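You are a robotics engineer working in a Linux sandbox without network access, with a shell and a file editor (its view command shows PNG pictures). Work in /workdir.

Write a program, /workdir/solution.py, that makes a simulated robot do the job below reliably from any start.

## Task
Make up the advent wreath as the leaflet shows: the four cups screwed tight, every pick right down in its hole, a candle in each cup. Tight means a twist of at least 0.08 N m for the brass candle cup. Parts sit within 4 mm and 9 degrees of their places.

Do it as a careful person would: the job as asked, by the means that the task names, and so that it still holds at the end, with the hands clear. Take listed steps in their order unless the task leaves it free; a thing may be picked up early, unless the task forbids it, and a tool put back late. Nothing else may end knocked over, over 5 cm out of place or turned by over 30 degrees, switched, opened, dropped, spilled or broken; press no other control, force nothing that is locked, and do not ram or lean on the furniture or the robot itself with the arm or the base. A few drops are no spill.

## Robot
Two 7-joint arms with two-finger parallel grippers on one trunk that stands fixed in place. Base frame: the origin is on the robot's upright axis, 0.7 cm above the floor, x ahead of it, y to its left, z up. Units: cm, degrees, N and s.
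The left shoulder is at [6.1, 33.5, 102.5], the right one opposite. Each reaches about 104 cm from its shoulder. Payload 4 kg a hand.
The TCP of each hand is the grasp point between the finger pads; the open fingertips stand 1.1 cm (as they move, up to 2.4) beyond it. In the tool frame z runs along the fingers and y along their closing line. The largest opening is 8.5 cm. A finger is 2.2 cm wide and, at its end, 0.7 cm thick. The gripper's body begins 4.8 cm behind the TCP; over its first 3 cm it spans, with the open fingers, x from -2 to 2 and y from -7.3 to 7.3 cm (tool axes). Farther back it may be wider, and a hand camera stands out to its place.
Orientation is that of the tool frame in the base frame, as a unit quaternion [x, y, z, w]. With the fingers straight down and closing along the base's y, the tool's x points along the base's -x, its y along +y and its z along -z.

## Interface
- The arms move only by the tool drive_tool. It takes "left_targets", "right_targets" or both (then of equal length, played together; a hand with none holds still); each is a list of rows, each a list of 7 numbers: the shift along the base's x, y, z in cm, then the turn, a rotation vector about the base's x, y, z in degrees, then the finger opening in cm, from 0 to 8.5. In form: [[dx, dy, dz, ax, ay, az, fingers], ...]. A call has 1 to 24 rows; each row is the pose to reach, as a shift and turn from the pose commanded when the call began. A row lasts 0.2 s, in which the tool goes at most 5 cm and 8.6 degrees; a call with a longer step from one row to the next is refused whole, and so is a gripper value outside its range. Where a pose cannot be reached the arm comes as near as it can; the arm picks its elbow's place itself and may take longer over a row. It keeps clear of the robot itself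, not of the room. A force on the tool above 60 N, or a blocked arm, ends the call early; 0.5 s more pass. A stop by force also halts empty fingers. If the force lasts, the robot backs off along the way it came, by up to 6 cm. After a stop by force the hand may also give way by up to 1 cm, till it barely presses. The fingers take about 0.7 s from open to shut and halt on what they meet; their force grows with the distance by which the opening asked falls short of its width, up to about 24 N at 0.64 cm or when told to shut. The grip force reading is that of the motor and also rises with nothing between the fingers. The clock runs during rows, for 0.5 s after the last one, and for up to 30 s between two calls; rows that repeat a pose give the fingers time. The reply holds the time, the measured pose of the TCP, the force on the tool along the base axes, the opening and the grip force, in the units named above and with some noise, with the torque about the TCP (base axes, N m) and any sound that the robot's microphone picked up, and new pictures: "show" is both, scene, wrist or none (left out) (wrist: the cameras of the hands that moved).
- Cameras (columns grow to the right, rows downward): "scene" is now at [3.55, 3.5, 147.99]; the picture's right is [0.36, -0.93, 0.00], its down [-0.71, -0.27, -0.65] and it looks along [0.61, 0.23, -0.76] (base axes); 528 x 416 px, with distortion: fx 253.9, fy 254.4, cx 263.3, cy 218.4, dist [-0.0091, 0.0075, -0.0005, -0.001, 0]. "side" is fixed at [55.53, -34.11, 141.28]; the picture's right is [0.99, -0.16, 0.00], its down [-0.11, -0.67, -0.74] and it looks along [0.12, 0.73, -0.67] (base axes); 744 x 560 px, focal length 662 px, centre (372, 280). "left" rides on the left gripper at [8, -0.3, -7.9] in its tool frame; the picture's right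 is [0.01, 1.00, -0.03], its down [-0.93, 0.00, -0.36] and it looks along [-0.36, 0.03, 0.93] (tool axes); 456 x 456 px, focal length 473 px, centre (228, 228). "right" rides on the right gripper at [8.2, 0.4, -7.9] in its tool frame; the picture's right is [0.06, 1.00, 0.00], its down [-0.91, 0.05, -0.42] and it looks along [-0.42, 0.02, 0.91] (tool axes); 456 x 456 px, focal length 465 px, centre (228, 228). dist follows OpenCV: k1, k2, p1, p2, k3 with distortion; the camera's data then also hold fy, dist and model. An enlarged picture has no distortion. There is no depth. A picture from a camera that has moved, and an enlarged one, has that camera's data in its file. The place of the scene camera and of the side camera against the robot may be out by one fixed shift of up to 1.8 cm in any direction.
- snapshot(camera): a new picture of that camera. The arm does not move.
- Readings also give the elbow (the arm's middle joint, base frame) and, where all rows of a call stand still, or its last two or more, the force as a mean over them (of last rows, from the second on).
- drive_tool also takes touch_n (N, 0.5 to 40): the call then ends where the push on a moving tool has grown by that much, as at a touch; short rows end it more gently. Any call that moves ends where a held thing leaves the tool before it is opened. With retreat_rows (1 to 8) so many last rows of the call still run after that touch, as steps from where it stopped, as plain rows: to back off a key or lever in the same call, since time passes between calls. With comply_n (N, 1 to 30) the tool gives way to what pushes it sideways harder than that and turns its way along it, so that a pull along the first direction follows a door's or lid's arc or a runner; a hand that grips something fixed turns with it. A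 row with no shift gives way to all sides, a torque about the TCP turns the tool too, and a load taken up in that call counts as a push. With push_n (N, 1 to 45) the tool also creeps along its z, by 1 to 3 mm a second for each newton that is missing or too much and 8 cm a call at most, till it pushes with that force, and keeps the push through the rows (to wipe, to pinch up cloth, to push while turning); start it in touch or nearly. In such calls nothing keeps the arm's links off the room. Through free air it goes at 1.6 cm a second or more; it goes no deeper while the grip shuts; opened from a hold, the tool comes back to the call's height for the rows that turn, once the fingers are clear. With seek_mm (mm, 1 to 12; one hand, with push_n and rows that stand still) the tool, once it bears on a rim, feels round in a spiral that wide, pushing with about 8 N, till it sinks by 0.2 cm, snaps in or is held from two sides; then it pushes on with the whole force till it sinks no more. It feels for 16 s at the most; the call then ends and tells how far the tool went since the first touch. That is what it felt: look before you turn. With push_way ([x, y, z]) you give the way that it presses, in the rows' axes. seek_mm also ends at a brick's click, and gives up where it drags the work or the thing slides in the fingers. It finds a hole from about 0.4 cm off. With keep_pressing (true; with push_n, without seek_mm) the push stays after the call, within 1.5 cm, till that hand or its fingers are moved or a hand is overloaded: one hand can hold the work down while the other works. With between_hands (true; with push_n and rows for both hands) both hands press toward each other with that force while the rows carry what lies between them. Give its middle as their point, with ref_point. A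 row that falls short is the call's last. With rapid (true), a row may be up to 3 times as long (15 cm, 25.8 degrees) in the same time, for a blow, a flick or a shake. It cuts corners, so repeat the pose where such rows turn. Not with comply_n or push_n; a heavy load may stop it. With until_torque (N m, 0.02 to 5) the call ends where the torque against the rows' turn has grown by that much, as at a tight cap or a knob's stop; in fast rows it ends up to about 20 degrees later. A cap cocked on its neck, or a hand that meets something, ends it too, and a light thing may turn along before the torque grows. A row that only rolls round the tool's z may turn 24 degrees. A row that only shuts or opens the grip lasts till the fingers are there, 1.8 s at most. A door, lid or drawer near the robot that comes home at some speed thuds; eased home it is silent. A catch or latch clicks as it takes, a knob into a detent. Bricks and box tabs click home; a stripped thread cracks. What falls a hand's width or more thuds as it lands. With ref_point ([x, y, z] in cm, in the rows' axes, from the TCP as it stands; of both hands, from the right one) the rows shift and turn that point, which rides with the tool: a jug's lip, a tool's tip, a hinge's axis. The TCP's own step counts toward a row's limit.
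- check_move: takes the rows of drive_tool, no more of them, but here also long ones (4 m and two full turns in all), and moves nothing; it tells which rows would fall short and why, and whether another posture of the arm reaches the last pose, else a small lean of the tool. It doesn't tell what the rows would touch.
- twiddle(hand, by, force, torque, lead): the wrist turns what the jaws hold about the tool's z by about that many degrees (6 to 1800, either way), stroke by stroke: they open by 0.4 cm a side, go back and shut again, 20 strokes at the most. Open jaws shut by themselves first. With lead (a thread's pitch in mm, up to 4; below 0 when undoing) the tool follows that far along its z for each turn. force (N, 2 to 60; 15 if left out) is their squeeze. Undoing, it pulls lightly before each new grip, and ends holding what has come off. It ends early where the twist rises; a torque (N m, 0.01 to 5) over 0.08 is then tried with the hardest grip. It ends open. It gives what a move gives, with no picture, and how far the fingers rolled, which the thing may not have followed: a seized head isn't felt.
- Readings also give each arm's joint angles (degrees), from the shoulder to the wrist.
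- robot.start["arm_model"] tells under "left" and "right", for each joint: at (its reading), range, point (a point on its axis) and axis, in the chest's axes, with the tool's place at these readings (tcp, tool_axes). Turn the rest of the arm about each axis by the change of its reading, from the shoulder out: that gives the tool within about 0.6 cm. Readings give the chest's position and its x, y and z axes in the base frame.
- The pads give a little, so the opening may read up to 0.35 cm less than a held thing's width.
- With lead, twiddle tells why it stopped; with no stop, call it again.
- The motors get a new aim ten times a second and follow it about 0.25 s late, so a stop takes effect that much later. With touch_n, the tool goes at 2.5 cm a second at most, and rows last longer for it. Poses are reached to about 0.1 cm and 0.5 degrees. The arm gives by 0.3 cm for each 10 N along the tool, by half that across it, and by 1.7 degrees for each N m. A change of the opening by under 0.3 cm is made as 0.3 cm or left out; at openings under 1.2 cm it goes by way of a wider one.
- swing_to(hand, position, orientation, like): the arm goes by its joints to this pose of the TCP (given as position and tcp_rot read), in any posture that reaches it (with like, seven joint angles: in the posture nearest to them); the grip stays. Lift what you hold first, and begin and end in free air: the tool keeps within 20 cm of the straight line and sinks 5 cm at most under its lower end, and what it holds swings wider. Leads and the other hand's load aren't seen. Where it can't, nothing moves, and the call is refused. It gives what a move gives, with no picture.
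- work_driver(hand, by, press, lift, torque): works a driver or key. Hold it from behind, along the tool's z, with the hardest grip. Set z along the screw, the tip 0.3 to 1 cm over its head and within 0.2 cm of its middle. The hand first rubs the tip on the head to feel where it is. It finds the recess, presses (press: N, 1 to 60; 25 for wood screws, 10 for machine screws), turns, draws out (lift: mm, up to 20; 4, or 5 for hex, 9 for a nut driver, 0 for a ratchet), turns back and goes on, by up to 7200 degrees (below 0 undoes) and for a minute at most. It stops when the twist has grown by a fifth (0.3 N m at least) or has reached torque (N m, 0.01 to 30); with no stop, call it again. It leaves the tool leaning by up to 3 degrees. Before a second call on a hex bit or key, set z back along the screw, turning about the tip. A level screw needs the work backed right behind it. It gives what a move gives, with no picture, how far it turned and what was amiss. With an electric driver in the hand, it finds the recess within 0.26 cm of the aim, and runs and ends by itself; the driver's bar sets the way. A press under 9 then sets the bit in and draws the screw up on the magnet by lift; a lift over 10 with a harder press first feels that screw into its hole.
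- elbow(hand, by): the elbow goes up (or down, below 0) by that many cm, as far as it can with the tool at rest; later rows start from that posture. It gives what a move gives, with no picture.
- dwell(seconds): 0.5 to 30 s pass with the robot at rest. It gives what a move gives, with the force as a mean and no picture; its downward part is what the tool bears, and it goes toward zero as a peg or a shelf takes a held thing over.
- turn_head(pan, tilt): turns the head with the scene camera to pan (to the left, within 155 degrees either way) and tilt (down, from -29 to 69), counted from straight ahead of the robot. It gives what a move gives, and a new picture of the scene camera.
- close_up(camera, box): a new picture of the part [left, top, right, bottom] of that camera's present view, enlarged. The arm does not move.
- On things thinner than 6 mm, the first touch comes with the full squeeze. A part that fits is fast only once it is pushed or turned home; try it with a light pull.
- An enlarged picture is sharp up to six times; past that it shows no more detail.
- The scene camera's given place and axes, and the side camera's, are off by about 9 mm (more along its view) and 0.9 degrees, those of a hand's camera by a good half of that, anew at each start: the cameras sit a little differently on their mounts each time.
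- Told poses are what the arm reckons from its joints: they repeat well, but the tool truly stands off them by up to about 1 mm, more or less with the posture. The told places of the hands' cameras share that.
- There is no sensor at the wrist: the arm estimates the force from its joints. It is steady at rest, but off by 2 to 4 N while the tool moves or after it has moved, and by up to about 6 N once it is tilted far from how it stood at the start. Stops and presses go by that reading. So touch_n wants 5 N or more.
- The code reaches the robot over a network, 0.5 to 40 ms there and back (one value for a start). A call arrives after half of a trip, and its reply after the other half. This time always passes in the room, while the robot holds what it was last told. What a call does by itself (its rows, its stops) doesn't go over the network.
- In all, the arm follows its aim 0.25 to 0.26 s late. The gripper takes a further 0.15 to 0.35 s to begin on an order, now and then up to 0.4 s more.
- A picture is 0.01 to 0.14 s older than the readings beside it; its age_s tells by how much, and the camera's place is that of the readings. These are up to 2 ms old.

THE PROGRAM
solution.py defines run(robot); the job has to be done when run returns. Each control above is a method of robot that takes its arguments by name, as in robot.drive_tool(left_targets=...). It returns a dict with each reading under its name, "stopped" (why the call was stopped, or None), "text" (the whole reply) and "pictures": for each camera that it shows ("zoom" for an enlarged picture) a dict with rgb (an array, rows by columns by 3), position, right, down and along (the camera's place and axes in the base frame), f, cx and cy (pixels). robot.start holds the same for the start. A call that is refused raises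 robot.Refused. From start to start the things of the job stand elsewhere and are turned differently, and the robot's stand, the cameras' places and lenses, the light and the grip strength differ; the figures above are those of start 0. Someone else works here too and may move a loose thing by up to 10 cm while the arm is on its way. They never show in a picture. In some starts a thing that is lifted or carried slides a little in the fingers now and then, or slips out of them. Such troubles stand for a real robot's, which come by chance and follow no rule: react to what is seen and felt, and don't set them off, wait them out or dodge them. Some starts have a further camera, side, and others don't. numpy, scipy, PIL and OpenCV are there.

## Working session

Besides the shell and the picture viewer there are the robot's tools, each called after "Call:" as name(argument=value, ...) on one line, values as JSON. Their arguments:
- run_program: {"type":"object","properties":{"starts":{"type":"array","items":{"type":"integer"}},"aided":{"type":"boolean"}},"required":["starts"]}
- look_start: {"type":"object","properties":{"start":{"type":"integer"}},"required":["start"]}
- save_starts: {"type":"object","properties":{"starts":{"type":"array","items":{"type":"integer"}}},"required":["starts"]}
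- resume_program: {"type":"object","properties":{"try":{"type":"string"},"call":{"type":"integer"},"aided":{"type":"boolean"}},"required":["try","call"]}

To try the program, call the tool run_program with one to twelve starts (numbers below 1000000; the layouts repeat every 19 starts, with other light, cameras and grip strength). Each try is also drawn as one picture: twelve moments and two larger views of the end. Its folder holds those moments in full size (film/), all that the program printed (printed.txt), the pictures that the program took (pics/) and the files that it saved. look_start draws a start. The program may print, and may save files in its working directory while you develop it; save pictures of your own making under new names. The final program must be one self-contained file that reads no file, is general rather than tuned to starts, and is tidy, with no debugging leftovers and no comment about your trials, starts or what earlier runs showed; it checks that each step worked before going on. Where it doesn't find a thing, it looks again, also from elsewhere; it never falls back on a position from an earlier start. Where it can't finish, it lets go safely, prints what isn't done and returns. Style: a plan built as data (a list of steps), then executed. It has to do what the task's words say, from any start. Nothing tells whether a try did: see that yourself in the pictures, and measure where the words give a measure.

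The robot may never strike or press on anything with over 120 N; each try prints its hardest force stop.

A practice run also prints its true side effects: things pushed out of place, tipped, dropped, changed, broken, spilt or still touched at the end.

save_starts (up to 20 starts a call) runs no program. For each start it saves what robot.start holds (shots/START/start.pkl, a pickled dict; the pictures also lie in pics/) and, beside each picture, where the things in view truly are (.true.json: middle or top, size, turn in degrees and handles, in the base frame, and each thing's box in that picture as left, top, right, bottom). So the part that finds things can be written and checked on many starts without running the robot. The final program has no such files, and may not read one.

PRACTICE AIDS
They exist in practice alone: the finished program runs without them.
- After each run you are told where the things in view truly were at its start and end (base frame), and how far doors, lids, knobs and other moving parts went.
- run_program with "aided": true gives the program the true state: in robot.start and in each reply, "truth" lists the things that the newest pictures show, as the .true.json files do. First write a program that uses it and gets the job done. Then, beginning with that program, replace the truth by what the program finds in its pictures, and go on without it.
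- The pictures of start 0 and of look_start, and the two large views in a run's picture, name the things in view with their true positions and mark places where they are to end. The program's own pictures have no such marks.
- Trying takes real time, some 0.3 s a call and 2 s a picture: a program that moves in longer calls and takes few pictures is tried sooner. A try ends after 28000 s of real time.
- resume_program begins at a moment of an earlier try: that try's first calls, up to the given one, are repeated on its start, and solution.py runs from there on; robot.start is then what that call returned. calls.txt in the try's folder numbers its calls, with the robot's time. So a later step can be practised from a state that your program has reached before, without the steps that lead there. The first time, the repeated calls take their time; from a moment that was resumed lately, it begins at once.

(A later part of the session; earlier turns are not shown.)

```bash
cd /workdir && sed -n 1,620p solution.py
```

```text
"""Makes up the advent wreath: cups screwed on, picks pushed home, candles set in.

Units are cm, degrees, N and N m; places are in the robot's base frame.
"""
from contextlib import closing
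from copy import copy
from dataclasses import dataclass, field, replace
from functools import cached_property, partial
from itertools import product
from statistics import median_high

import cv2
import numpy as np
from scipy.optimize import least_squares
from scipy.spatial.transform import Rotation

# ---------------------------------------------------------------- the kit
# Its proportions for a slice of 22 cm; the true size is measured at the start.
SLICE_RADIUS, SLICE_THICKNESS = 11.0, 5.0
INNER_RING, OUTER_RING, STUD_RING = 3.1, 8.4, 7.6
HOLE_RADIUS, HOLE_DEPTH = 0.27, 2.0
STUD_HEIGHT, THREAD_LENGTH, THREAD_PITCH = 0.8, 0.35, 0.1
CUP_HEIGHT, CUP_DEPTH, FLANGE_HEIGHT = 3.2, 2.0, 1.15
RACK_HEIGHT = 2.6
LEAFLET_WIDTH, LEAFLET_HEIGHT, LEAFLET_LEAN = 42.0, 28.0, 24.0


@dataclass(frozen=True)
class Shape:
    pieces: tuple       # convex pieces from the foot up: a material and its (height, radius) steps
    grip_height: float
    grip_width: float
    rests: tuple        # its axis's angles from upright when it lies on a table


STEM = ("leaf", ((0, 0.25), (2.2, 0.25)))
SHAPES = {
    "cup": Shape((("brass", ((0, 1.1), (0.55, 1.1))),
                  ("brass", ((0.55, 1.1), (0.85, 1.95), (1.15, 2.0))),
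                  ("brass", ((1.15, 1.35), (3.2, 1.4)))), 2.1, 2.7, (105, 45, 175)),
    "ball": Shape((STEM, ("silver", ((2.3, 0.25), (2.42, 0.61), (2.77, 1.13), (3.3, 1.48),
                                     (3.9, 1.6), (4.5, 1.48), (5.03, 1.13), (5.38, 0.61),
                                     (5.5, 0.0)))), 3.9, 3.17, (69,)),
    "cone": Shape((STEM, ("frost", ((2.2, 0.25), (2.4, 1.2), (3.0, 1.55), (3.7, 1.62), (4.9, 1.2),
                                    (5.8, 0.6), (6.1, 0.0)))), 3.8, 2.95, (90, 119)),
    "boxwood": Shape((STEM, ("leaf", ((2.2, 0.25), (2.6, 1.9), (3.1, 2.2), (3.9, 2.1),
                                      (4.9, 1.45), (5.4, 0.4)))), 3.8, 4.3, (55, 90, 127, 170)),
    "candle": Shape((("wax", ((0, 0.95), (0.2, 1.08), (2.0, 1.08))),
                     ("wax", ((2.0, 1.08), (9.8, 1.08), (10.6, 0.6), (11.0, 0.1)))),
                    7.2, 2.16, (90,)),
}


@dataclass(frozen=True)
class Seat:
    """The place of one part on the slice."""
    kind: str
    radius: float
    angle: float        # from the side that faces the leaflet, toward the left
    height: float       # of the part's foot over the slice's top
    depth: float        # how far the part goes into or onto its seat
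    catch: float        # how far it must sink to count as having found its seat

    def __str__(self):
        return f"the {self.kind} at {self.angle} degrees"

    @property
    def push(self):
        """How far a plain push takes the part; a cup's thread stops it early."""
        return self.depth - THREAD_LENGTH * (self.kind == "cup")


# ---------------------------------------------------------------- the plan
CUPS = [Seat("cup", STUD_RING, angle, 0.0, STUD_HEIGHT, 0.32) for angle in (-45, 45, -135, 135)]
PICKS = [Seat(kind, ring, angle, -HOLE_DEPTH, HOLE_DEPTH, 0.5)
         for kind, ring, angles in (("cone", INNER_RING, (0, 180)),
                                    ("ball", INNER_RING, (-90, 90)),
                                    ("boxwood", OUTER_RING, (0, 90, -90, 180)))
         for angle in angles]
CANDLES = [Seat("candle", STUD_RING, cup.angle, CUP_HEIGHT - CUP_DEPTH, CUP_DEPTH, 0.8)
           for cup in CUPS]

# Each step names a method of Job and its arguments.
PLAN = [("find_slice",),
        ("gauge_slice", "left"),
        ("gauge_slice", "right"),
        ("survey",),
        *[(action, seat) for seat in CUPS for action in ("place", "tighten")],
        *[("place", seat) for seat in PICKS + CANDLES],
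        ("check_wreath",)]

# ---------------------------------------------------------------- the robot
UPPER_ARM, FOREARM, WRIST_TO_TCP = 42.1, 31.4, 31.0
NEAREST_WRIST, FARTHEST_WRIST = 29.0, 71.5
MAX_OPENING = 8.5
WORK_HEIGHT = 80.0      # of things on a common table; it only sizes the first look
UP = np.array([0.0, 0.0, 1.0])


class Setback(Exception):
    """A step went wrong in a way that a fresh look and another try may mend."""


# ---------------------------------------------------------------- geometry
def norm(v):
    return np.linalg.norm(v, axis=-1)


def unit(v):
    return v / norm(v)[..., None]


def wrap(angle, period=360.0):
    return (angle + period / 2) % period - period / 2


def heading(azimuth):
    a = np.radians(azimuth)
    return np.stack([np.cos(a), np.sin(a), np.zeros_like(a)], -1)


def azimuth_of(v):
    return np.degrees(np.arctan2(v[..., 1], v[..., 0]))


def circle(radius, count):
    return radius * heading(np.arange(count) * 360 / count)


def angle_between(a, b):
    return np.degrees(np.arctan2(norm(np.cross(a, b)), np.sum(a * b, -1)))


def turn(rotvec):
    return Rotation.from_rotvec(rotvec, degrees=True).as_matrix()


def rotvec_of(matrix):
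    return Rotation.from_matrix(matrix).as_rotvec(degrees=True)


def swing(a, b):
    """The rotation vector that takes direction a to direction b by the shortest way."""
    axis = np.cross(a, b)
    return axis / max(norm(axis), 1e-9) * angle_between(a, b)


def tool_axes(azimuth, tilt=0.0, roll=0.0):
    """Fingers down with the camera toward the azimuth, then leaning that way, then rolled."""
    return Rotation.from_euler("ZYZ", [azimuth, 180 - tilt, 180 + roll], degrees=True).as_matrix()


@dataclass(frozen=True)
class Pose:
    place: np.ndarray
    axes: np.ndarray

    def __matmul__(self, other):
        return Pose(self.apply(other.place), self.axes @ other.axes)

    def apply(self, points):
        return points @ self.axes.T + self.place

    def inverse(self):
        return Pose(-self.place @ self.axes, self.axes.T)

    def shifted(self, by):
        return Pose(self.place + by, self.axes)

    def turned(self, rotvec, pivot):
        matrix = turn(rotvec)
        return Pose(pivot + matrix @ (self.place - pivot), matrix @ self.axes)

    def is_near(self, other, distance=12.0, angle=20.0):
        gap = self.inverse() @ other
        return norm(gap.place) < distance and norm(rotvec_of(gap.axes)) < angle

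    @property
    def lean(self):
        return angle_between(self.axes[:, 2], -UP)

    @property
    def way_out(self):
        """The steepest way up that keeps a thing between the open fingers clear of them."""
        return unit(UP - self.axes[2, 1] * self.axes[:, 1])

    @property
    def wrist(self):
        return self.place - WRIST_TO_TCP * self.axes[:, 2]


@dataclass(eq=False)
class Part:
    kind: str
    scale: float
    foot: np.ndarray
    axis: np.ndarray = field(default_factory=UP.copy)

    @property
    def pieces(self):
        return [(material, self.scale * np.array(steps))
                for material, steps in SHAPES[self.kind].pieces]

    @property
    def profile(self):
        return np.vstack([steps for _, steps in self.pieces])

    @property
    def radius(self):
        return self.profile[:, 1].max()

    @property
    def width(self):
        return self.scale * SHAPES[self.kind].grip_width

    @property
    def middle(self):
        """The point on the axis that the fingers close on."""
        return self.at(SHAPES[self.kind].grip_height)

    @property
    def anchors(self):
        """Points on the axis, enough of them to stand for the whole body."""
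        return [self.at(h) for h in (2, 4.5, 7, 9.5)] if self.kind == "candle" else [self.middle]

    @property
    def lowest(self):
        return self.rings(32)[..., 2].min()

    @property
    def upright(self):
        return angle_between(self.axis, UP) < 15

    @property
    def leeway(self):
        """How much wider than the part the fingers open; a fallen part may lie in a tight spot."""
        return 1.6 if self.upright else 0.8

    @property
    def unseen_slide(self):
        """How far the part may slide in the fingers unseen; plain wax gives no sign of it."""
        return 3.0 if self.kind == "candle" else 0.0

    def at(self, height):
        return self.foot + self.scale * height * self.axis

    def moved(self, pose):
        return Part(self.kind, self.scale, pose.apply(self.foot), pose.axes @ self.axis)

    def shifted(self, by):
        return replace(self, foot=self.foot + by)

    def put_on(self, spot):
        """The part, leaning as it does, on that spot of a table."""
        return self.shifted(spot - np.r_[self.skin().mean(axis=0)[:2], self.lowest])

    def stood_up(self):
        return Part(self.kind, self.scale, self.middle - norm(self.middle - self.foot) * UP)

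    def rings(self, count, profile=None):
        """Points round the part's surface: one ring for each step of the profile."""
        height, radius = (self.profile if profile is None else profile).T[..., None, None]
        round_about = circle(1.0, count) @ turn(swing(UP, self.axis)).T
        return self.foot + height * self.axis + radius * round_about

    def skin(self, count=8):
        height, radius = self.profile.T
        steps = np.union1d(height, np.arange(0, height[-1], 12 / count))
        return self.rings(count, np.c_[steps, np.interp(steps, height, radius)]).reshape(-1, 3)

    def distance(self, points):
        """How far the points are from the part; below 0 inside it."""
        along = (points - self.foot) @ self.axis
        out = norm(points - self.foot - along[..., None] * self.axis)
        profile = self.profile
        return np.min([cylinder_distance(out, along, (r0 + r1) / 2, h0, h1)
                       for (h0, r0), (h1, r1) in zip(profile, profile[1:])], axis=0)


def cylinder_distance(out, along, radius, low, high):
    side, end = out - radius, np.maximum(low - along, along - high)
    return np.hypot(np.maximum(side, 0), np.maximum(end, 0)) + np.minimum(np.maximum(side, end), 0)


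@dataclass(frozen=True)
class Slice:
    centre: np.ndarray      # of the top face
    yaw: float              # toward hole number 0 of either ring
    scale: float

    def at(self, radius, angle):
        return self.centre + self.scale * radius * heading(self.yaw + angle)

    def seated(self, seat):
        """The part as it is to stand in that seat."""
        foot = self.at(seat.radius, seat.angle) + self.scale * seat.height * UP
        return Part(seat.kind, self.scale, foot)

    def is_under(self, point):
        return norm((point - self.centre)[:2]) < self.radius

    @property
    def holes(self):
        return np.vstack([self.at(ring, 90.0 * np.arange(4)) for ring in (INNER_RING, OUTER_RING)])

    @property
    def radius(self):
        return self.scale * SLICE_RADIUS

    @property
    def table_height(self):
        return self.centre[2] - self.scale * SLICE_THICKNESS


def fingertip_reach(opening):
    """How far the fingertips stand beyond the TCP."""
    return np.sqrt(32.66 - (opening / 2 - 0.6) ** 2) - 3.315


def finger_points(opening):
    """A cloud of points on each of the two fingers, in the tool frame."""
    tip, gap = fingertip_reach(opening), opening / 2
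    sections = ((0, 0.7, 1.1), (0.7, 1.2, 1.1), (1.6, 1.45, 1.1), (2.6, 1.55, 1.1),
                (3.6, 1.8, 1.2), (4.6, 2.9, 1.4), (6.0, 3.2, 1.6))
    return np.array([[(x * half_width, side * (gap + y * thickness), tip - back)
                      for (back, thickness, half_width), x, y
                      in product(sections, (-1, 0, 1), (0, 1))] for side in (-1, 1)])


def hand_points(opening):
    """Points on the fingers, the gripper's body, the camera and the wrist, in the tool frame."""
    body = product((-2, 2), (-7, -4.5, -2, 0, 2, 4.5, 7), (-5, -8))
    camera = product((5, 7.5, 10), (-2.2, 0, 2.2), (-7, -10.5))
    wrist = [circle(radius, 8) + z * UP
             for z, radius in ((-9, 4.5), (-13, 6.5), (-18, 7.5), (-25, 5), (-31, 5))]
    return np.vstack([*finger_points(opening), *body, *camera, *wrist])



# ---------------------------------------------------------------- pictures
def blurred(image, sigma):
    return cv2.GaussianBlur(np.float32(image), (0, 0), max(sigma, 0.3))


def disc(diameter):
    return cv2.getStructuringElement(cv2.MORPH_ELLIPSE, (int(diameter) | 1,) * 2)


def ramp(value, low, high):
    return np.clip((value - low) / (high - low), 0.0, 1.0)


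def sample(image, pixels):
    """The image's values at the pixels, interpolated."""
    flat = np.float32(pixels).reshape(-1, pixels.shape[-2], 2)
    values = cv2.remap(image, flat, None, cv2.INTER_LINEAR, borderMode=cv2.BORDER_REPLICATE)
    return values.reshape(pixels.shape[:-1] + image.shape[2:])


def peaks(image, spacing, count):
    """The pixels of the image's highest peaks, the highest first."""
    rows, columns = np.nonzero((image == cv2.dilate(image, disc(2 * spacing))) & (image > 0))
    return np.c_[columns, rows][np.argsort(-image[rows, columns])[:count]].astype(float)


@dataclass(frozen=True)
class View:
    """A picture with its camera; pixel (0, 0) is the middle of the top left pixel."""
    rgb: np.ndarray
    pose: Pose
    focal: float
    centre: np.ndarray
    wood: np.ndarray = None     # the colour that this camera gives to the slice's top
    blockers: tuple = ()        # clouds of points on the two fingers and on what else is in front

    @staticmethod
    def of(picture):
        axes = np.array([picture["right"], picture["down"], picture["along"]], float).T
        pose = Pose(np.array(picture["position"], float), Rotation.from_matrix(axes).as_matrix())
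        return View(np.asarray(picture["rgb"]), pose, float(picture["f"]),
                    np.array([picture["cx"], picture["cy"]]) - 0.5)

    @property
    def size(self):
        return np.array(self.rgb.shape[1::-1])

    def project(self, points):
        local = (points - self.pose.place) @ self.pose.axes
        return self.centre + self.focal * local[..., :2] / np.maximum(local[..., 2:], 0.1)

    def rays(self, pixels):
        flat = (pixels - self.centre) / self.focal
        return unit(np.concatenate([flat, np.ones_like(flat[..., :1])], -1) @ self.pose.axes.T)

    def on_level(self, pixels, height):
        """Where the pixels' rays meet the level plane at that height."""
        rays = self.rays(pixels)
        return self.pose.place + rays * (height - self.pose.place[2]) / rays[..., 2:]

    def pixels_per_cm(self, point):
        return self.focal / ((point - self.pose.place) @ self.pose.axes[:, 2])

    def shows(self, points):
        return sample(self.clear, self.project(points)) > 0.9

    def amount(self, material, points):
        return sample(self.stuff[material], self.project(points))

    def box_round(self, point, radius):
        half = np.minimum(radius * self.pixels_per_cm(point) / self.size[1], 0.5) * self.size
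        middle = np.clip(self.project(point), half, self.size - half)
        return [int(round(x)) for x in (*(middle - half), *(middle + half))]

    def mask(self, clouds):
        """1 on the convex hulls of the clouds of points, 0 elsewhere."""
        mask = np.zeros(self.rgb.shape[:2], np.uint8)
        for cloud in clouds:
            corners = np.int32(16 * np.clip(self.project(cloud.reshape(-1, 3)), -5000, 5000))
            cv2.fillConvexPoly(mask, cv2.convexHull(corners), 1, shift=4)
        return mask

    @cached_property
    def clear(self):
        """0 where the picture is blocked and along its border, 1 elsewhere."""
        free = 1 - cv2.dilate(self.mask(self.blockers), disc(13))
        return np.float32(np.pad(free[2:-2, 2:-2], 2))

    @cached_property
    def tones(self):
        """The logarithms of red, green and blue, each 0 on the slice's wood."""
        return np.float32(np.log(blurred(self.rgb, 0.9) / self.wood + 0.03))

    @cached_property
    def grain(self):
        """The direction across the edge at each pixel, as a vector of twice that angle."""
        down, right = np.gradient(self.tones, axis=(0, 1))
        power = blurred((right ** 2 + down ** 2).sum(axis=-1), 1.0)
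        doubled = blurred(np.stack([right ** 2 - down ** 2, 2 * right * down], 2).sum(axis=-1), 1.0)
        return doubled / (power + 3 * np.median(power) + 1e-6)[..., None]

    @cached_property
    def stuff(self):
        """For each material, how much each pixel looks like it, from 0 to 1."""
        red, green, blue = np.moveaxis(self.tones, -1, 0)
        red, blue, light = red - green, blue - green, np.exp(green)
        wax = ramp(red + 0.4 * blue, 0.3, 0.7)
        leaf = ramp(red, -0.08, -0.2) * ramp(blue, 0.2, 0.08) * ramp(light, 0.7, 0.5)
        yellow = ramp(blue, -0.15, -0.35) * (1 - leaf) * (1 - wax)
        glare = ramp(light, 1.05, 1.2) * ramp(np.hypot(red, blue), 0.05, 0.09)
        grey = ramp(blue - red, 0.12, 0.28) * ramp(blue - red, 0.62, 0.5) * (1 - leaf)
        brown = ramp(light, 0.4, 0.28) * ramp(abs(blue - red - 0.15), 0.22, 0.14) * (1 - leaf)
        return {"brass": np.maximum(yellow, glare),
                "wax": wax,
                "leaf": leaf,
                "silver": grey,
                "frost": np.maximum(grey, brown),
                "paper": grey * ramp(light, 0.35, 0.5),
                "rack": ramp(abs(red - 0.14), 0.14, 0.08) * ramp(abs(blue + 0.05), 0.2, 0.14)}


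# ---------------------------------------------------------------- seeing the slice
def warm_patches(view):
    """The pixels of the largest wood-coloured patches."""
    warmth = np.float32(view.rgb[..., 0]) - view.rgb[..., 2]
    small = cv2.resize(warmth, None, fx=0.25, fy=0.25, interpolation=cv2.INTER_AREA)
    patches = blurred(small, 0.01 * view.focal) - blurred(small, 0.05 * view.focal)
    return 4 * peaks(patches, 0.025 * view.focal, 3) + 1.5


def dark_dots(view, diameter):
    """The middles of dark spots, about that many pixels wide, on plain wood."""
    grey = blurred(view.rgb[..., 0], 0.08 * diameter)
    ground = cv2.medianBlur(np.uint8(grey), int(3.5 * diameter) | 1) + 1.0
    shade = np.float32(grey / ground)
    _, labels, stats, middles = cv2.connectedComponentsWithStats(np.uint8(shade < 0.6))
    dots = []
    for label in np.nonzero(abs(np.log(stats[:, 4] / (0.6 * diameter ** 2))) < 1.1)[0]:
        rim = middles[label] + circle(0.95 * diameter + 1.5, 24)[:, :2]
        around, colour = sample(grey, rim), sample(view.rgb, rim).mean(axis=0)
        rows, columns = np.nonzero(cv2.dilate(np.uint8(labels == label), disc(5)))
        across = around[:12] * around[12:]
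        plain = around.min() > 0.35 * around.max() and across.min() > 0.5 * across.max()
        if plain and colour[0] > 1.05 * colour[2] and view.clear[rows, columns].all():
            weight = ramp(shade[rows, columns], 0.75, 0.3)
            dots.append(np.average(np.c_[columns, rows], axis=0, weights=weight))
    return np.reshape(dots, (-1, 2))


def as_complex(points):
    return points[..., 0] + 1j * points[..., 1]


def pattern_fits(seen, pattern, alike=True):
    """Each way to lay two points of a flat pattern on two seen points, turning and scaling it.

    Points are complex numbers. Returns, for each way, the pattern's origin, its factor
    and how many of its points then lie on a seen one that is alike."""
    first, second = np.triu_indices(len(seen), 1)
    one, other = np.nonzero(1 - np.eye(len(pattern)))
    factor = np.divide.outer(seen[first] - seen[second], pattern[one] - pattern[other])
    origin = (seen[first, None] - factor * pattern[one]).ravel()
    factor = factor.ravel()
    gaps = abs((origin[:, None] + np.outer(factor, pattern))[..., None] - seen)
    misses = gaps.min(axis=-1, where=alike, initial=np.inf) / abs(factor)[:, None]
    return origin, factor, ramp(misses, 0.6, 0.1).sum(axis=1)


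def spot_slice(view, near):
    """The slice, told by its eight holes and taken to be of nominal size, or None."""
    dots = dark_dots(view, 2 * HOLE_RADIUS * view.pixels_per_cm(near))[:40]
    seen = as_complex(view.on_level(dots, near[2]))
    origin, factor, hits = pattern_fits(seen, as_complex(Slice(np.zeros(3), 0.0, 1.0).holes))
    hits[abs(np.log(abs(factor))) > 0.35] = 0
    if hits.max(initial=0) < 6:
        return None
    origin, factor = origin[hits.argmax()], factor[hits.argmax()]
    offset = np.array([origin.real, origin.imag, near[2]]) - view.pose.place
    return Slice(view.pose.place + offset / abs(factor), np.degrees(np.angle(factor)), 1.0)


def sight_holes(view, guess):
    """Which holes of the bare slice show at which pixels: (numbers, pixels), or None."""
    spotted = spot_slice(view, guess.centre)
    if spotted is None:
        return None
    holes = replace(spotted, yaw=guess.yaw + wrap(spotted.yaw - guess.yaw, 90.0)).holes
    resolution = view.pixels_per_cm(guess.centre)
    dots = dark_dots(view, 2 * HOLE_RADIUS * resolution)
    gaps = norm(view.project(holes)[:, None] - dots)
    numbers = np.nonzero(gaps.min(axis=1) < 0.5 * resolution)[0]
    return numbers, dots[gaps.argmin(axis=1)[numbers]]


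def adjust(sightings, guess):
    """Fits the slice and the camera's true seat on its hand to holes seen from several sides.

    Returns the slice, the camera's correction and the pixels of misfit that are left."""
    def unpack(x):
        return Slice(x[:3], x[3], x[4]), Pose(x[5:8], turn(x[8:]))

    def misfit(x):
        wood, correction = unpack(x)
        errors = [replace(view, pose=view.pose @ correction).project(wood.holes[numbers]) - pixels
                  for view, numbers, pixels in sightings]
        return np.concatenate([np.vstack(errors).ravel(), x[5:], [10 * (x[4] - 1)]])

    start = np.r_[guess.centre, guess.yaw, guess.scale, np.zeros(6)]
    fit = least_squares(misfit, start, loss="soft_l1", x_scale="jac")
    return (*unpack(fit.x), np.percentile(abs(fit.fun), 90))


def wood_colour(views, wood):
    points = np.vstack([wood.centre + circle(wood.scale * r, 120) for r in (4, 5, 6, 9.7)])
    return np.median(np.vstack([sample(view.rgb, view.project(points))[view.shows(points)]
                                for view in views]), axis=0)


def realigned(wood, marks, seen, alike, focus):
    """The slice, moved so that its marks lie on seen points, and how many of them then do.

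    The marks near the focus count most."""
    marks, seen, focus = (as_complex(points - wood.centre) for points in (marks, seen, focus))
    origin, factor, hits = pattern_fits(seen, marks, alike)
    hits[(abs(abs(factor) - 1) > 0.05) | (abs(np.angle(factor)) > np.pi / 4) | (hits < 2.7)] = 0
    pairs = alike & (abs(marks[:, None] - seen) < 0.8)
    if hits.max(initial=0) > pairs.sum():
        moved = origin[hits.argmax()] + factor[hits.argmax()] * marks
        pairs = alike & (abs(moved[:, None] - seen) < 0.8)
    if not pairs.any():
        return wood, 0
    marks, seen = marks[pairs.nonzero()[0]], seen[pairs.nonzero()[1]]
    angle = np.angle(1 + np.vdot(marks - marks.mean(), seen - seen.mean()))
    shift = np.average(seen - np.exp(1j * angle) * marks, weights=1 / (4 + abs(marks - focus) ** 2))
    centre = wood.centre + [shift.real, shift.imag, 0]
    return Slice(centre, wood.yaw + np.degrees(angle), wood.scale), len(marks)


def find_leaflet(views, wood):
    """The middle of the leaflet's lower edge, with the x axis pointing away from the slice."""
    azimuths = azimuth_of(wood.centre) + np.arange(-90, 90, 2.0)
    back = heading(azimuths)[:, None, None]
    points = (np.r_[wood.centre[:2], wood.table_height]
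              + np.arange(wood.radius + 1, 30, 0.5)[:, None, None] * back
              + np.arange(-34, 35, 2.0)[:, None] * np.cross(UP, back))
    edge = sum(view.shows(points) * (view.amount("paper", points + 0.7 * back) - 0.2
                                     - view.amount("paper", points - 0.7 * back)) for view in views)
    count = int(LEAFLET_WIDTH / 2)
    totals = np.lib.stride_tricks.sliding_window_view(edge, count, axis=-1).sum(axis=-1)
    totals -= 0.5 * abs(np.linspace(-1, 1, totals.shape[-1]))
    i, j, k = np.unravel_index(totals.argmax(), totals.shape)
    if totals.max() < 4:
        return None
    return Pose(points[i, j, k + count // 2], turn(azimuths[i] * UP))


# ---------------------------------------------------------------- seeing the parts
# The ways in which a fit may move a part: each is a shift and a turn.
SLIDE = [(1, 0, 0, 0, 0, 0), (0, 1, 0, 0, 0, 0)]
RISE = [(0, 0, 0.7, 0, 0, 0)]
LEAN = [(0, 0, 0, 25, 0, 0), (0, 0, 0, 0, 25, 0), (0, 0, 0, 0, 0, 25)]


def pieces_in_view(view, part):
    """Each piece's material and surface, nearest first; an upright part's lowest is hidden."""
    pieces = [(material, part.rings(32, steps).reshape(-1, 3))
              for material, steps in part.pieces[int(part.upright):]]
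    return pieces[::-1] if (view.pose.place - part.middle) @ part.axis > 0 else pieces


def outline(view, part):
    """The part's edges in the picture, piece by piece: (material, points, outward directions)."""
    nearer = []
    for material, cloud in pieces_in_view(view, part):
        order = cv2.convexHull(np.float32(view.project(cloud)), returnPoints=False).ravel()
        corners = cloud[np.r_[order, order[0]]] - view.pose.place
        sides = unit(np.cross(corners[1:], corners[:-1]))
        lengths = np.r_[0, np.cumsum(norm(np.diff(unit(corners), axis=0)) * norm(corners[1:]))]
        at = np.arange(0.05, lengths[-1], 0.2)
        rays = np.stack([np.interp(at, lengths, values) for values in corners.T], -1)
        shown = view.shows(rays + view.pose.place)
```

```bash
cd /workdir && sed -n 620,1200p solution.py
```

```text
        shown = view.shows(rays + view.pose.place)
        for other in nearer:
            shown &= (rays @ other.T).max(axis=1) > 0.03
        nearer.append(sides)
        if shown.any():
            outward = sides[np.searchsorted(lengths, at[shown]) - 1]
            yield material, rays[shown] + view.pose.place, outward


def match(view, material, points, outward, width):
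    """How much the picture looks like an edge of that material at each point, up to 2.

    Silver mirrors its surroundings at its rim, so its colour counts for little."""
    on = view.project(points)
    step = view.project(points + width * outward) - on
    right, down = np.moveaxis(unit(step), -1, 0)
    grain, stuff = sample(view.grain, on), view.stuff[material]
    change = sample(stuff, on - step) - sample(stuff, on + step)
    return (grain[..., 0] * (right ** 2 - down ** 2) + grain[..., 1] * 2 * right * down
            + change * (0.2 if material == "silver" else 1.0))


def fitted(part, views, ways, reaches=(0.6, 0.4, 0.25, 0.15, 0.1, 0.06)):
    """The part, moved in those ways till its edges match the pictures."""
    scatter = np.random.default_rng(0).normal(size=(100, len(ways)))
    scatter = np.vstack([scatter, -scatter])
    for reach in reaches:
        shifts, leans = np.hsplit(reach * scatter @ ways, 2)
        leans = leans - np.outer(leans @ part.axis, part.axis)
        scores = -1e-3 * norm(scatter)
        for view in views:
            for material, points, outward in outline(view, part):
                moved = (points - part.middle) @ turn(-leans) + part.middle + shifts[:, None]
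                scores += match(view, material, moved, outward, 0.1 + 0.7 * reach).sum(axis=1)
        best = np.argsort(-scores)[:4]
        shift, lean = shifts[best].mean(axis=0), leans[best].mean(axis=0)
        part = part.moved(Pose(shift, np.eye(3)).turned(lean, part.middle + shift))
    return part


def coverage(view, part):
    """The area of the part's picture in square cm, and how much of it shows the right material."""
    free, sums = view.clear > 0, np.zeros(2)
    for material, cloud in pieces_in_view(view, part):
        mask = free & (view.mask([cloud]) > 0)
        sums += np.count_nonzero(mask), view.stuff[material][mask].sum()
        free &= ~mask
    return sums / view.pixels_per_cm(part.middle) ** 2


def edge_support(view, part):
    """The length of the part's edges in the picture in cm, and the sum of their match."""
    matches = np.concatenate([match(view, *piece, 0.2) for piece in outline(view, part)] + [[0]])
    return 0.2 * np.array([len(matches), matches.sum()])


def sharpness(views, part):
    """The mean match of the part's edges."""
    length, matched = np.sum([edge_support(view, part) for view in views], axis=0)
    return matched / length


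def merit(views, part):
    """How well the part, just so, accounts for the pictures."""
    total = 0.0
    for view in views:
        total += coverage(view, part) @ [-1, 2] + edge_support(view, part) @ [-0.5, 1]
        if part.kind == "boxwood":
            berries = np.vdot(view.mask([part.skin()]), view.stuff["wax"])
            facing = unit(view.pose.place - part.middle) @ part.axis
            total += 3 * facing * (min(berries / view.pixels_per_cm(part.middle) ** 2, 1.5) - 0.7)
    return total / len(views)


def glitters_like(kind, view, point):
    """Balls and cones are both grey: a ball is smooth but for its glints, a cone is all tips."""
    if kind not in ("ball", "cone"):
        return True
    size = view.pixels_per_cm(point)
    blue = cv2.getRectSubPix(view.tones, (int(1.8 * size),) * 2, tuple(view.project(point)))[..., 2]
    sparkle = np.percentile(cv2.morphologyEx(blue, cv2.MORPH_TOPHAT, disc(size)), 97)
    common, rare = np.log(np.percentile(abs(blue - blurred(blue, 0.08 * size)), [55, 99]) + 1e-5)
    return sparkle > 0.33 and (blue.max() + 0.31 * rare - 0.68 * common > 1.88) == (kind == "ball")


def in_sight(view, part, share=0.8):
    return view.shows(part.rings(8, part.pieces[-1][1])).mean() > share


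def is_there(views, part):
    """Whether the pictures show the part; a ball mirrors its surroundings, so less will do."""
    share, edges = (0.3, 0.25) if part.kind == "ball" else (0.4, 0.6)
    area, right = np.sum([coverage(view, part) for view in views], axis=0)
    return right > share * area and sharpness(views, part) > edges


def slippage(before, now, part):
    """How far the held part has slid down since the earlier picture of the same hand."""
    before, now = (replace(now, rgb=view.rgb, blockers=now.blockers[:2]) for view in (before, now))
    points, slides = part.skin(96), np.arange(0, 2.5, 0.1)
    was, found = [sample(view.grain, view.project(cloud)) * view.shows(cloud)[..., None]
                  for view, cloud in ((before, points), (now, points - slides[:, None, None] * UP))]
    return slides[np.argmax((was * found).sum(axis=(1, 2)) * (1 - 0.05 * slides))]


def roundness(view, radius):
    """How well a circle of so many pixels round each pixel follows the picture's edges."""
    down, right = np.mgrid[-int(radius) - 3:int(radius) + 4, -int(radius) - 3:int(radius) + 4]
    ring = ramp(abs(np.hypot(right, down) / radius - 0.95), 0.12, 0.0)
    doubled = 2 * np.arctan2(down, right)
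    return sum(cv2.filter2D(view.grain[..., i] * view.clear, -1, ring * wave(doubled) / ring.sum())
               for i, wave in enumerate((np.cos, np.sin)))


def blobs(view, part):
    """The pixels at which a part like this one, about as far away, may be."""
    radius = part.radius * view.pixels_per_cm(part.middle)
    stuff = view.stuff[part.pieces[-1][0]] * view.clear
    amount = blurred(stuff, 0.4 * radius)
    likeness = amount - cv2.blur(stuff, (int(5 * radius),) * 2) + roundness(view, radius)
    return peaks(np.where((amount > 0.4) & (likeness > 0.55), likeness, 0), radius, 10)


def rested(part, view, pixel, levels):
    """The part on the pixel's ray, in each way that it can rest on one of the levels."""
    return [part.shifted(view.on_level(pixel, level + anchor[2] - part.lowest) - anchor)
            for level, anchor in product(levels, part.anchors)]


def recognise(views, like, pixel, levels):
    """The part of that kind at this pixel of the first view, or None.

    It is taken to stand upright unless another posture fits clearly better."""
    def placed(axis):
        return max(rested(replace(like, axis=axis), views[0], pixel, levels),
                   key=lambda part: sum(coverage(view, part) @ [-0.4, 1] for view in views))

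    ways, worth = SLIDE + RISE * (len(views) > 1), partial(merit, views)
    best = fitted(placed(UP), views, ways)
    if len(views) > 1 or sharpness(views, best) < 1.15:
        axes = [turn(circle(tilt, 12)) @ UP for tilt in SHAPES[like.kind].rests]
        rough = sorted((fitted(placed(axis), views, ways + LEAN, (0.5, 0.3))
                        for axis in np.vstack(axes)), key=worth)
        other = max((fitted(part, views, ways + LEAN) for part in rough[-3:] + [best]), key=worth)
        if other.upright:
            best = max(best, fitted(other.stood_up(), views, ways), key=worth)
        if worth(other) > worth(best) + 2.5:
            best = other
    if is_there(views, best) and any(glitters_like(best.kind, view, best.middle) for view in views):
        return best
    return None


# ---------------------------------------------------------------- the things on the table
class Bench:
    """What is known of the slice, the parts, their racks and the leaflet."""

    def __init__(self, wood):
        self.slice = wood
        self.leaflet = None
        self.loose = []         # the parts that are in no seat
        self.filled = []        # the seats that hold their part
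        cells = np.mgrid[-50:50:0.5, -50:50:0.5].T
        self.map_points = wood.centre[:2] + cells
        self.rack_map = np.zeros(cells.shape[:2], np.float32)
        self.rack_distance = self.rack_map + 50

    @property
    def seated(self):
        return [self.slice.seated(seat) for seat in self.filled]

    def lacks(self, kind):
        """Whether fewer parts of that kind are known than the wreath takes."""
        known = [part.kind for part in self.loose + self.filled]
        return known.count(kind) < [seat.kind for seat in CUPS + PICKS + CANDLES].count(kind)

    def forget(self, part):
        """Drops the loose parts that are where this one is."""
        self.loose = [other for other in self.loose if part.distance(other.middle)
                      > (0.8 * part.radius if other.kind == part.kind else 0.5)]

    def add(self, part):
        self.forget(part)
        self.loose.append(part)

    def without(self, part):
        """The bench as it is once that part has been taken away."""
        bench = copy(self)
        bench.forget(part)
        bench.filled = [seat for seat, other in zip(self.filled, self.seated)
                        if norm(other.middle - part.middle) > 1]
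        return bench

    # ---- room
    def leaflet_distance(self, points):
        """How far the points are from the leaflet and from the wall behind it."""
        if self.leaflet is None:
            return np.full(points.shape[:-1], np.inf)
        back, side, up = np.moveaxis(self.leaflet.inverse().apply(points), -1, 0)
        lean = np.radians(LEAFLET_LEAN)
        sheet = np.maximum(up * np.sin(lean) - back * np.cos(lean), abs(side) - LEAFLET_WIDTH / 2)
        return np.minimum(sheet, LEAFLET_HEIGHT * np.tan(lean) + 3 - back)

    def clearance(self, points):
        """The least room round each cloud of points."""
        wood, height = self.slice, points[..., 2]
        from_racks = sample(self.rack_distance, 2 * (points[..., :2] - self.map_points[0, 0]))
        room = np.min([
            self.leaflet_distance(points) - 0.7,
            height - wood.table_height + 0.5,
            cylinder_distance(norm((points - wood.centre)[..., :2]), height, wood.radius,
                              0, wood.centre[2] - 0.5),
            cylinder_distance(from_racks, height, 0.3, 0, wood.table_height + RACK_HEIGHT - 0.5),
        ], axis=0)
        for part in self.loose + self.seated:
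            near = norm(points - part.middle) < 12
            if near.any():
                room[near] = np.minimum(room[near], part.distance(points[near]))
        return room.min(axis=-1)

    def free_spots(self):
        """The places on the table before the slice that a part can be put down on."""
        wood = self.slice
        back = azimuth_of(self.leaflet.axes[:, 0]) if self.leaflet else wood.yaw
        spots = (np.r_[wood.centre[:2], wood.table_height]
                 + (wood.radius + 4.5) * heading(back + np.array([140, -140, 160, -160, 180])))
        return list(spots[self.clearance(spots[:, None] + circle(3.5, 12) + 2 * UP) > 0])

    # ---- learning from pictures
    def past_slice(self, view, part):
        """The view, with the slice as a blocker if the camera looks across it at the part."""
        wood = self.slice
        across = (view.pose.place - part.middle)[:2] @ (wood.centre - part.middle)[:2] > 0
        if wood.is_under(part.middle) or not across:
            return view
        return replace(view, blockers=(*view.blockers, wood.centre + circle(wood.radius, 48)))

    def note(self, view):
        """Takes in the loose parts and the racks that the picture shows."""
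        wood = self.slice
        self.loose = [part for part in self.loose
                      if not in_sight(view, part) or coverage(view, part) @ [-0.25, 1] > 0]
        known = self.seated + [part for part in self.loose if is_there([view], part)]
        taken = view.mask(part.skin() for part in known)
        for kind in SHAPES:
            like = Part(kind, wood.scale, view.on_level(view.centre, wood.table_height))
            for pixel in blobs(view, like):
                spot = view.on_level(pixel, wood.centre[2])
                if taken[int(pixel[1]), int(pixel[0])] or not glitters_like(kind, view, spot):
                    continue
                higher = view.on_level(pixel, spot[2] + norm(like.middle - like.foot))
                on_slice = wood.is_under(spot) or wood.is_under(higher)
                level = wood.centre[2] if on_slice else wood.table_height + 0.3
                part = recognise([view], like, pixel, [level])
                if part and in_sight(view, part) and self.leaflet_distance(part.middle) > 0:
                    taken |= view.mask([part.skin()])
                    self.add(part)
        self.note_racks(view, view.clear * (1 - taken))

    def note_racks(self, view, bare):
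        top = np.full(self.rack_map.shape, self.slice.table_height + RACK_HEIGHT)
        pixels = view.project(np.dstack([self.map_points, top]))
        news = sample(view.stuff["rack"], pixels) - 0.5 - self.rack_map
        self.rack_map += 0.5 * sample(bare, pixels) * news
        racks = cv2.morphologyEx(np.uint8(self.rack_map > 0), cv2.MORPH_OPEN, disc(3))
        self.rack_distance = np.minimum(cv2.distanceTransform(1 - racks, cv2.DIST_L2, 5), 100) / 2

    def marks(self):
        """The kinds and places of what tells how the slice lies: empty holes, cups and boxwood."""
        marks = [("hole", seat) for seat in PICKS if seat not in self.filled]
        marks += [(seat.kind, seat) for seat in self.filled if seat.kind in ("cup", "boxwood")]
        return [(kind, self.slice.at(seat.radius, seat.angle)) for kind, seat in marks]

    def marks_seen(self, view, near):
        dots = dark_dots(view, 2 * HOLE_RADIUS * view.pixels_per_cm(near))[:30]
        seen = [("hole", place) for place in view.on_level(dots, self.slice.centre[2])]
        for kind in ("cup", "boxwood"):
            guesses = [part for part in self.seated if part.kind == kind]
            for like in guesses[:1]:
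                guesses += [rested(like, view, pixel, [like.foot[2]])[0]
                            for pixel in blobs(view, like)]
            for part in (fitted(guess, [view], SLIDE) for guess in guesses):
                new = all(norm(part.foot - place) > 1.5 for other, place in seen if other == kind)
                if new and in_sight(view, part, 0.4) and sharpness([view], part) > 0.6:
                    seen.append((kind, part.foot))
        return seen

    def relocate(self, view, focus, reach):
        """Brings the slice's place up to date; tells whether it was seen within that reach."""
        (kinds, marks), (seen_kinds, seen) = [
            (np.array([kind for kind, _ in found], str),
             np.reshape([place for _, place in found], (-1, 3)))
            for found in (self.marks(), self.marks_seen(view, focus))]
        wood, count = realigned(self.slice, marks, seen, kinds[:, None] == seen_kinds, focus)
        found = (count >= max(1, 0.5 * view.shows(marks).sum() - 1)
                 and norm(wood.centre - self.slice.centre) < reach)
        if found:
            self.slice = wood
        return found

    def holds(self, seat, part):
        """Whether the part stands right in that seat."""
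        miss = part.middle - self.slice.seated(seat).middle
        return angle_between(part.axis, UP) < 9 and norm(miss[:2]) < 0.45 and abs(miss[2]) < 0.6

    def shows_filled(self, view, seat):
        part = fitted(self.slice.seated(seat), [view], SLIDE)
        return is_there([view], part) and self.holds(seat, part)


# ---------------------------------------------------------------- one arm
class Arm:
    """Moves one hand and takes pictures with its camera."""

    def __init__(self, robot, name, readings):
        self.robot, self.name, self.readings = robot, name, readings
        self.side = 1 if name == "left" else -1
        chest = Pose(np.array(readings["chest position"]), np.array(readings["chest axes"]).T)
        self.shoulder = chest.apply(np.array(readings["arm_model"][name]["point"][1]))
        self.home = Pose(self.shoulder + [30, 0, 3], tool_axes(0, 5))
        self.aim = self.pose    # the pose that was last commanded
        self.opening = MAX_OPENING
        self.load = None        # the held part, in the tool frame
        self.unreached = []     # steep poses that the arm has failed to reach
        picture = View.of(readings["pictures"][name])
        self.lens = replace(picture, pose=self.pose.inverse() @ picture.pose)
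        self.correction = Pose(np.zeros(3), np.eye(3))
        self.wood_colour = None

    # ---- readings
    def reading(self, key):
        return np.array(self.readings[f"{self.name}_{key}"])

    @property
    def pose(self):
        axes = Rotation.from_quat(self.reading("tcp_rot")).as_matrix()
        return Pose(self.reading("position"), axes)

    @property
    def width(self):
        return float(self.reading("width"))

    @property
    def twist(self):
        return self.reading("wrist_torque")[2]

    @property
    def held(self):
        return self.load.moved(self.pose)

    def bulk(self):
        """Points on the hand and on what it holds, in the tool frame."""
        clouds, load = [hand_points(max(self.opening, self.width))], self.load
        if load:
            clouds += [load.skin(), load.rings(8)[0] - load.unseen_slide * load.axis]
        return np.vstack(clouds)

    def call(self, control, **arguments):
        try:
            reply = getattr(self.robot, control)(**arguments)
        except self.robot.Refused as refusal:
            raise Setback(f"{control} was refused: {refusal}") from refusal
        self.readings.update(reply)
        return reply

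    # ---- reach
    def bearing(self, point):
        return azimuth_of(point - self.shoulder)

    def lean_and_twist(self, pose):
        """The tool's lean from straight down, and its camera's azimuth before that lean.

        The azimuth is counted so that it never passes the stop of the last joint."""
        lean = swing(-UP, pose.axes[:, 2])
        bearing = self.bearing(pose.wrist)
        return lean, bearing + wrap(azimuth_of(turn(-lean) @ pose.axes[:, 0]) - bearing)

    def posture(self, pose):
        """Joint angles that give about this pose with the elbow up."""
        span = pose.wrist - self.shoulder
        length = np.clip(norm(span), NEAREST_WRIST, UPPER_ARM + FOREARM - 0.1)
        at_shoulder, at_elbow = np.degrees(np.arccos([
            (UPPER_ARM ** 2 + length ** 2 - FOREARM ** 2) / (2 * UPPER_ARM * length),
            (length ** 2 - UPPER_ARM ** 2 - FOREARM ** 2) / (2 * UPPER_ARM * FOREARM)]))
        raised, bearing = angle_between(span, UP) - at_shoulder, azimuth_of(span)
        pitch = np.degrees(np.arctan2(pose.axes[:, 2] @ heading(bearing), pose.axes[2, 2])) % 360
        twist = self.lean_and_twist(pose)[1] - bearing
        return np.array([-self.side * bearing, raised, 0.0, at_elbow, 0.0,
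                         pitch - raised - at_elbow, -self.side * twist])

    def strain(self, pose):
        """How awkward the pose is for the arm; infinite if it is out of reach."""
        span, lean = pose.wrist - self.shoulder, pose.lean
        if not (NEAREST_WRIST < norm(span) < FARTHEST_WRIST and span[0] > 18 and lean < 62):
            return np.inf
        _, raised, _, at_elbow, _, bend, twist = self.posture(pose)
        forearm = tool_axes(azimuth_of(span), 180 - raised - at_elbow)[:, 2] @ pose.axes
        last_joint = azimuth_of(forearm) if angle_between(forearm, UP) > 25 else twist
        from_other_hand = np.array([pose.place, pose.wrist])[:, :2] - self.home.place[:2] * [1, -1]
        if not -15 < bend < 108 or max(abs(twist), abs(last_joint)) > 150:
            return np.inf
        if norm(from_other_hand).min() < 19 or any(map(pose.is_near, self.unreached)):
            return np.inf
        stretch = max(norm(span) - FARTHEST_WRIST + 5, NEAREST_WRIST + 5 - norm(span), 0)
        return (twist / 60) ** 2 * (1 + lean / 15) + (lean / 28) ** 2 + (stretch / 4) ** 2

    def leaned_into_reach(self, pose, pivot):
        """The pose, leaned about the pivot as far as it takes to bring the wrist within reach."""
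        step = np.cross(heading(self.bearing(pivot)), UP)
        for _ in range(45):
            if norm(pose.wrist - self.shoulder) < FARTHEST_WRIST + 0.5:
                break
            pose = pose.turned(step, pivot)
        return pose

    # ---- moves
    def line(self, start, end, step=4.5):
        """Poses from start to end, close enough together for one row each."""
        (lean0, twist0), (lean1, twist1) = self.lean_and_twist(start), self.lean_and_twist(end)
        angle = norm(lean1 - lean0) + abs(twist1 - twist0)
        count = int(np.ceil(max(norm(end.place - start.place) / step, angle / 8, 1)))
        return [Pose(start.place + t * (end.place - start.place),
                     turn(lean0 + t * (lean1 - lean0)) @ tool_axes(twist0 + t * (twist1 - twist0)))
                for t in np.arange(1, count + 1) / count]

    def follow(self, poses, **options):
        """Drives through the poses; returns why it stopped early, or an empty text."""
        for first in range(0, len(poses), 24):
            batch = poses[first:first + 24]
            rows = [[*map(float, pose.place - self.aim.place),
                     *map(float, rotvec_of(pose.axes @ self.aim.axes.T)), float(self.opening)]
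                    for pose in batch]
            reply = self.call("drive_tool", **{f"{self.name}_targets": rows}, **options)
            stopped = reply["stopped"] or ""
            self.aim = self.pose if stopped else batch[-1]
            if self.load and ("left the tool" in stopped or self.width < 0.5 * self.load.width):
                kind, self.load = self.load.kind, None
                raise Setback(f"the {kind} slipped out of the fingers")
            if stopped:
                return stopped
        return ""

    def move(self, *waypoints, step=4.5):
        """Goes through free air by way of the waypoints, and checks that the hand got there."""
        corners = [self.aim, *waypoints]
        poses = [pose for a, b in zip(corners, waypoints) for pose in self.line(a, b, step)]
        stopped = self.follow(poses + poses[-1:])
        self.aim = self.pose
        if stopped or not self.pose.is_near(poses[-1], 1.0, 4):
            if poses[-1].lean > 25:
                self.unreached.append(poses[-1])
            raise Setback(f"the {self.name} hand fell short ({stopped or 'out of reach'})")

    def raised(self, pose, by):
        return self.leaned_into_reach(pose.shifted(by * UP), pose.place + by * UP)

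    def feel(self, end, step, force=6):
        """Goes toward the pose until something is touched; tells whether it was."""
        return bool(self.follow(self.line(self.aim, end, step), touch_n=force))

    def fingers(self, opening):
        self.opening = min(opening, MAX_OPENING)
        if self.follow([self.aim]) and self.follow([self.aim]):
            raise Setback(f"the {self.name} fingers were stopped")

    def let_go(self):
        """Opens the fingers a little and lifts them off."""
        self.load = None
        self.fingers(self.width + 1.0)
        self.move(self.raised(self.pose, 5.5), step=2)

    def swing_home(self):
        self.call("swing_to", hand=self.name, position=self.home.place.tolist(),
                  orientation=Rotation.from_matrix(self.home.axes).as_quat().tolist(),
                  like=self.posture(self.home).tolist())
        self.aim = self.pose

    # ---- pictures
    def camera(self, pose):
        return pose @ self.lens.pose @ self.correction

    def viewpoint(self, target, distance, axes):
        """The tool's pose with these axes that has the target in the middle of the picture."""
        return Pose(target - self.camera(Pose(np.zeros(3), axes)).apply(distance * UP), axes)

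    def view_from(self, pose):
        """The camera as it is at that pose of the tool, with what hides part of its picture."""
        clouds = [*finger_points(self.width), *([self.load.skin()] if self.load else [])]
        return replace(self.lens, pose=self.camera(pose), wood=self.wood_colour,
                       blockers=tuple(pose.apply(cloud) for cloud in clouds))

    def picture(self):
        return View.of(self.call("snapshot", camera=self.name)["pictures"][self.name])

    def look(self):
        picture = self.picture()
        return replace(self.view_from(self.pose), rgb=picture.rgb,
                       pose=picture.pose @ self.correction)


# ---------------------------------------------------------------- grips, strokes and viewpoints
LEAST_TURNING, MOST_TURNING = 720, 2200     # a cup gets tight somewhere between these
PROOF_ANGLE = 45                            # one and a half of its facets


@dataclass(frozen=True)
class Transfer:
    """A way to take a part with one hand and to bring it to its goal."""
    cost: float
    arm: Arm
    take: Pose
    give: Pose
    width: float
    goal: Part


def by_flange(part, tilt):
    """Fingers that come from a cup's underside can only take it by its flange."""
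    return part.kind == "cup" and abs(tilt) > 115


def grip_pose(part, azimuth, tilt):
    """The tool holding the part, with its fingers leaning by the tilt from the part's axis."""
    axes = turn(swing(UP, part.axis)) @ tool_axes(azimuth, tilt)
    point, inset = part.middle, 1.3 if part.kind == "candle" else 1.0
    if part.kind == "cup":
        inset = 0.7
        over_flange = 0 if by_flange(part, tilt) else 0.2 + abs(part.axis @ axes) @ [1.1, 0, inset]
        point = part.at(FLANGE_HEIGHT) + over_flange * part.axis
    fingertip = point[2] + inset * axes[2, 2] - 1.1 * abs(axes[2, 0])
    off_ground = 0 if part.upright else max(0, part.lowest + 0.35 - fingertip)
    return Pose(point + off_ground * UP - axes[:, 2] * (fingertip_reach(part.width) - inset), axes)


def room_for(bench, poses, opening):
    """The room round the hand as it comes down to each of the poses."""
    points = np.array([pose.apply(hand_points(opening)) for pose in poses])
    ways_out = np.array([[pose.way_out] for pose in poses])
    return bench.clearance(np.hstack([points, points + 2 * ways_out]))


def crampedness(room):
    return 60 * max(0, 0.8 - room) ** 2 if room > -0.1 else np.inf


def best_grip(bench, arm, part, tilt, opening):
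    """The cost and the pose of the handiest grip with that tilt."""
    first, step = (bench.slice.yaw, 9) if abs(part.axis[2]) > 0.8 else (azimuth_of(part.axis), 180)
    poses = [grip_pose(part, first + angle, tilt) for angle in range(0, 360, step)]
    options = [(max(arm.strain(pose), arm.strain(pose.shifted(6 * UP))), pose) for pose in poses]
    best = (np.inf, None)
    for strain, pose in sorted(options, key=lambda option: option[0]):
        if strain >= best[0]:
            break
        cost = strain + crampedness(room_for(bench, [pose], opening)[0])
        if cost < best[0]:
            best = (cost, pose)
    return best


def plan_transfer(bench, arms, part, goal, tilts=range(-55, 56, 5)):
    """The handiest way to bring the part to its goal, or None."""
    best = None
    if bench.clearance(goal.skin() + 2.2 * UP * goal.upright) < -0.3:
        return None
    for tilt, arm in product(sorted(tilts, key=abs), arms):
        base = (tilt / 28) ** 2 * (1 if tilt >= 0 else 2) * goal.upright
        if best and base > best.cost:
            continue
        width = 2 * part.radius if by_flange(part, tilt) else part.width
        taking, take = best_grip(bench, arm, part, tilt, width + part.leeway)
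        giving, give = best_grip(bench, arm, goal, tilt, width + 1.0) if take else (0, None)
        if give and not (best and best.cost < base + taking + giving):
            best = Transfer(base + taking + giving, arm, take, give, width, goal)
    return best


def plan_regrip(bench, arms, part, goal):
    """A way to put the part down so that it can then be brought to its goal, or None."""
    axes = [UP] if part.kind in ("cup", "candle") else []
    lean = next(rest for rest in SHAPES[part.kind].rests
```

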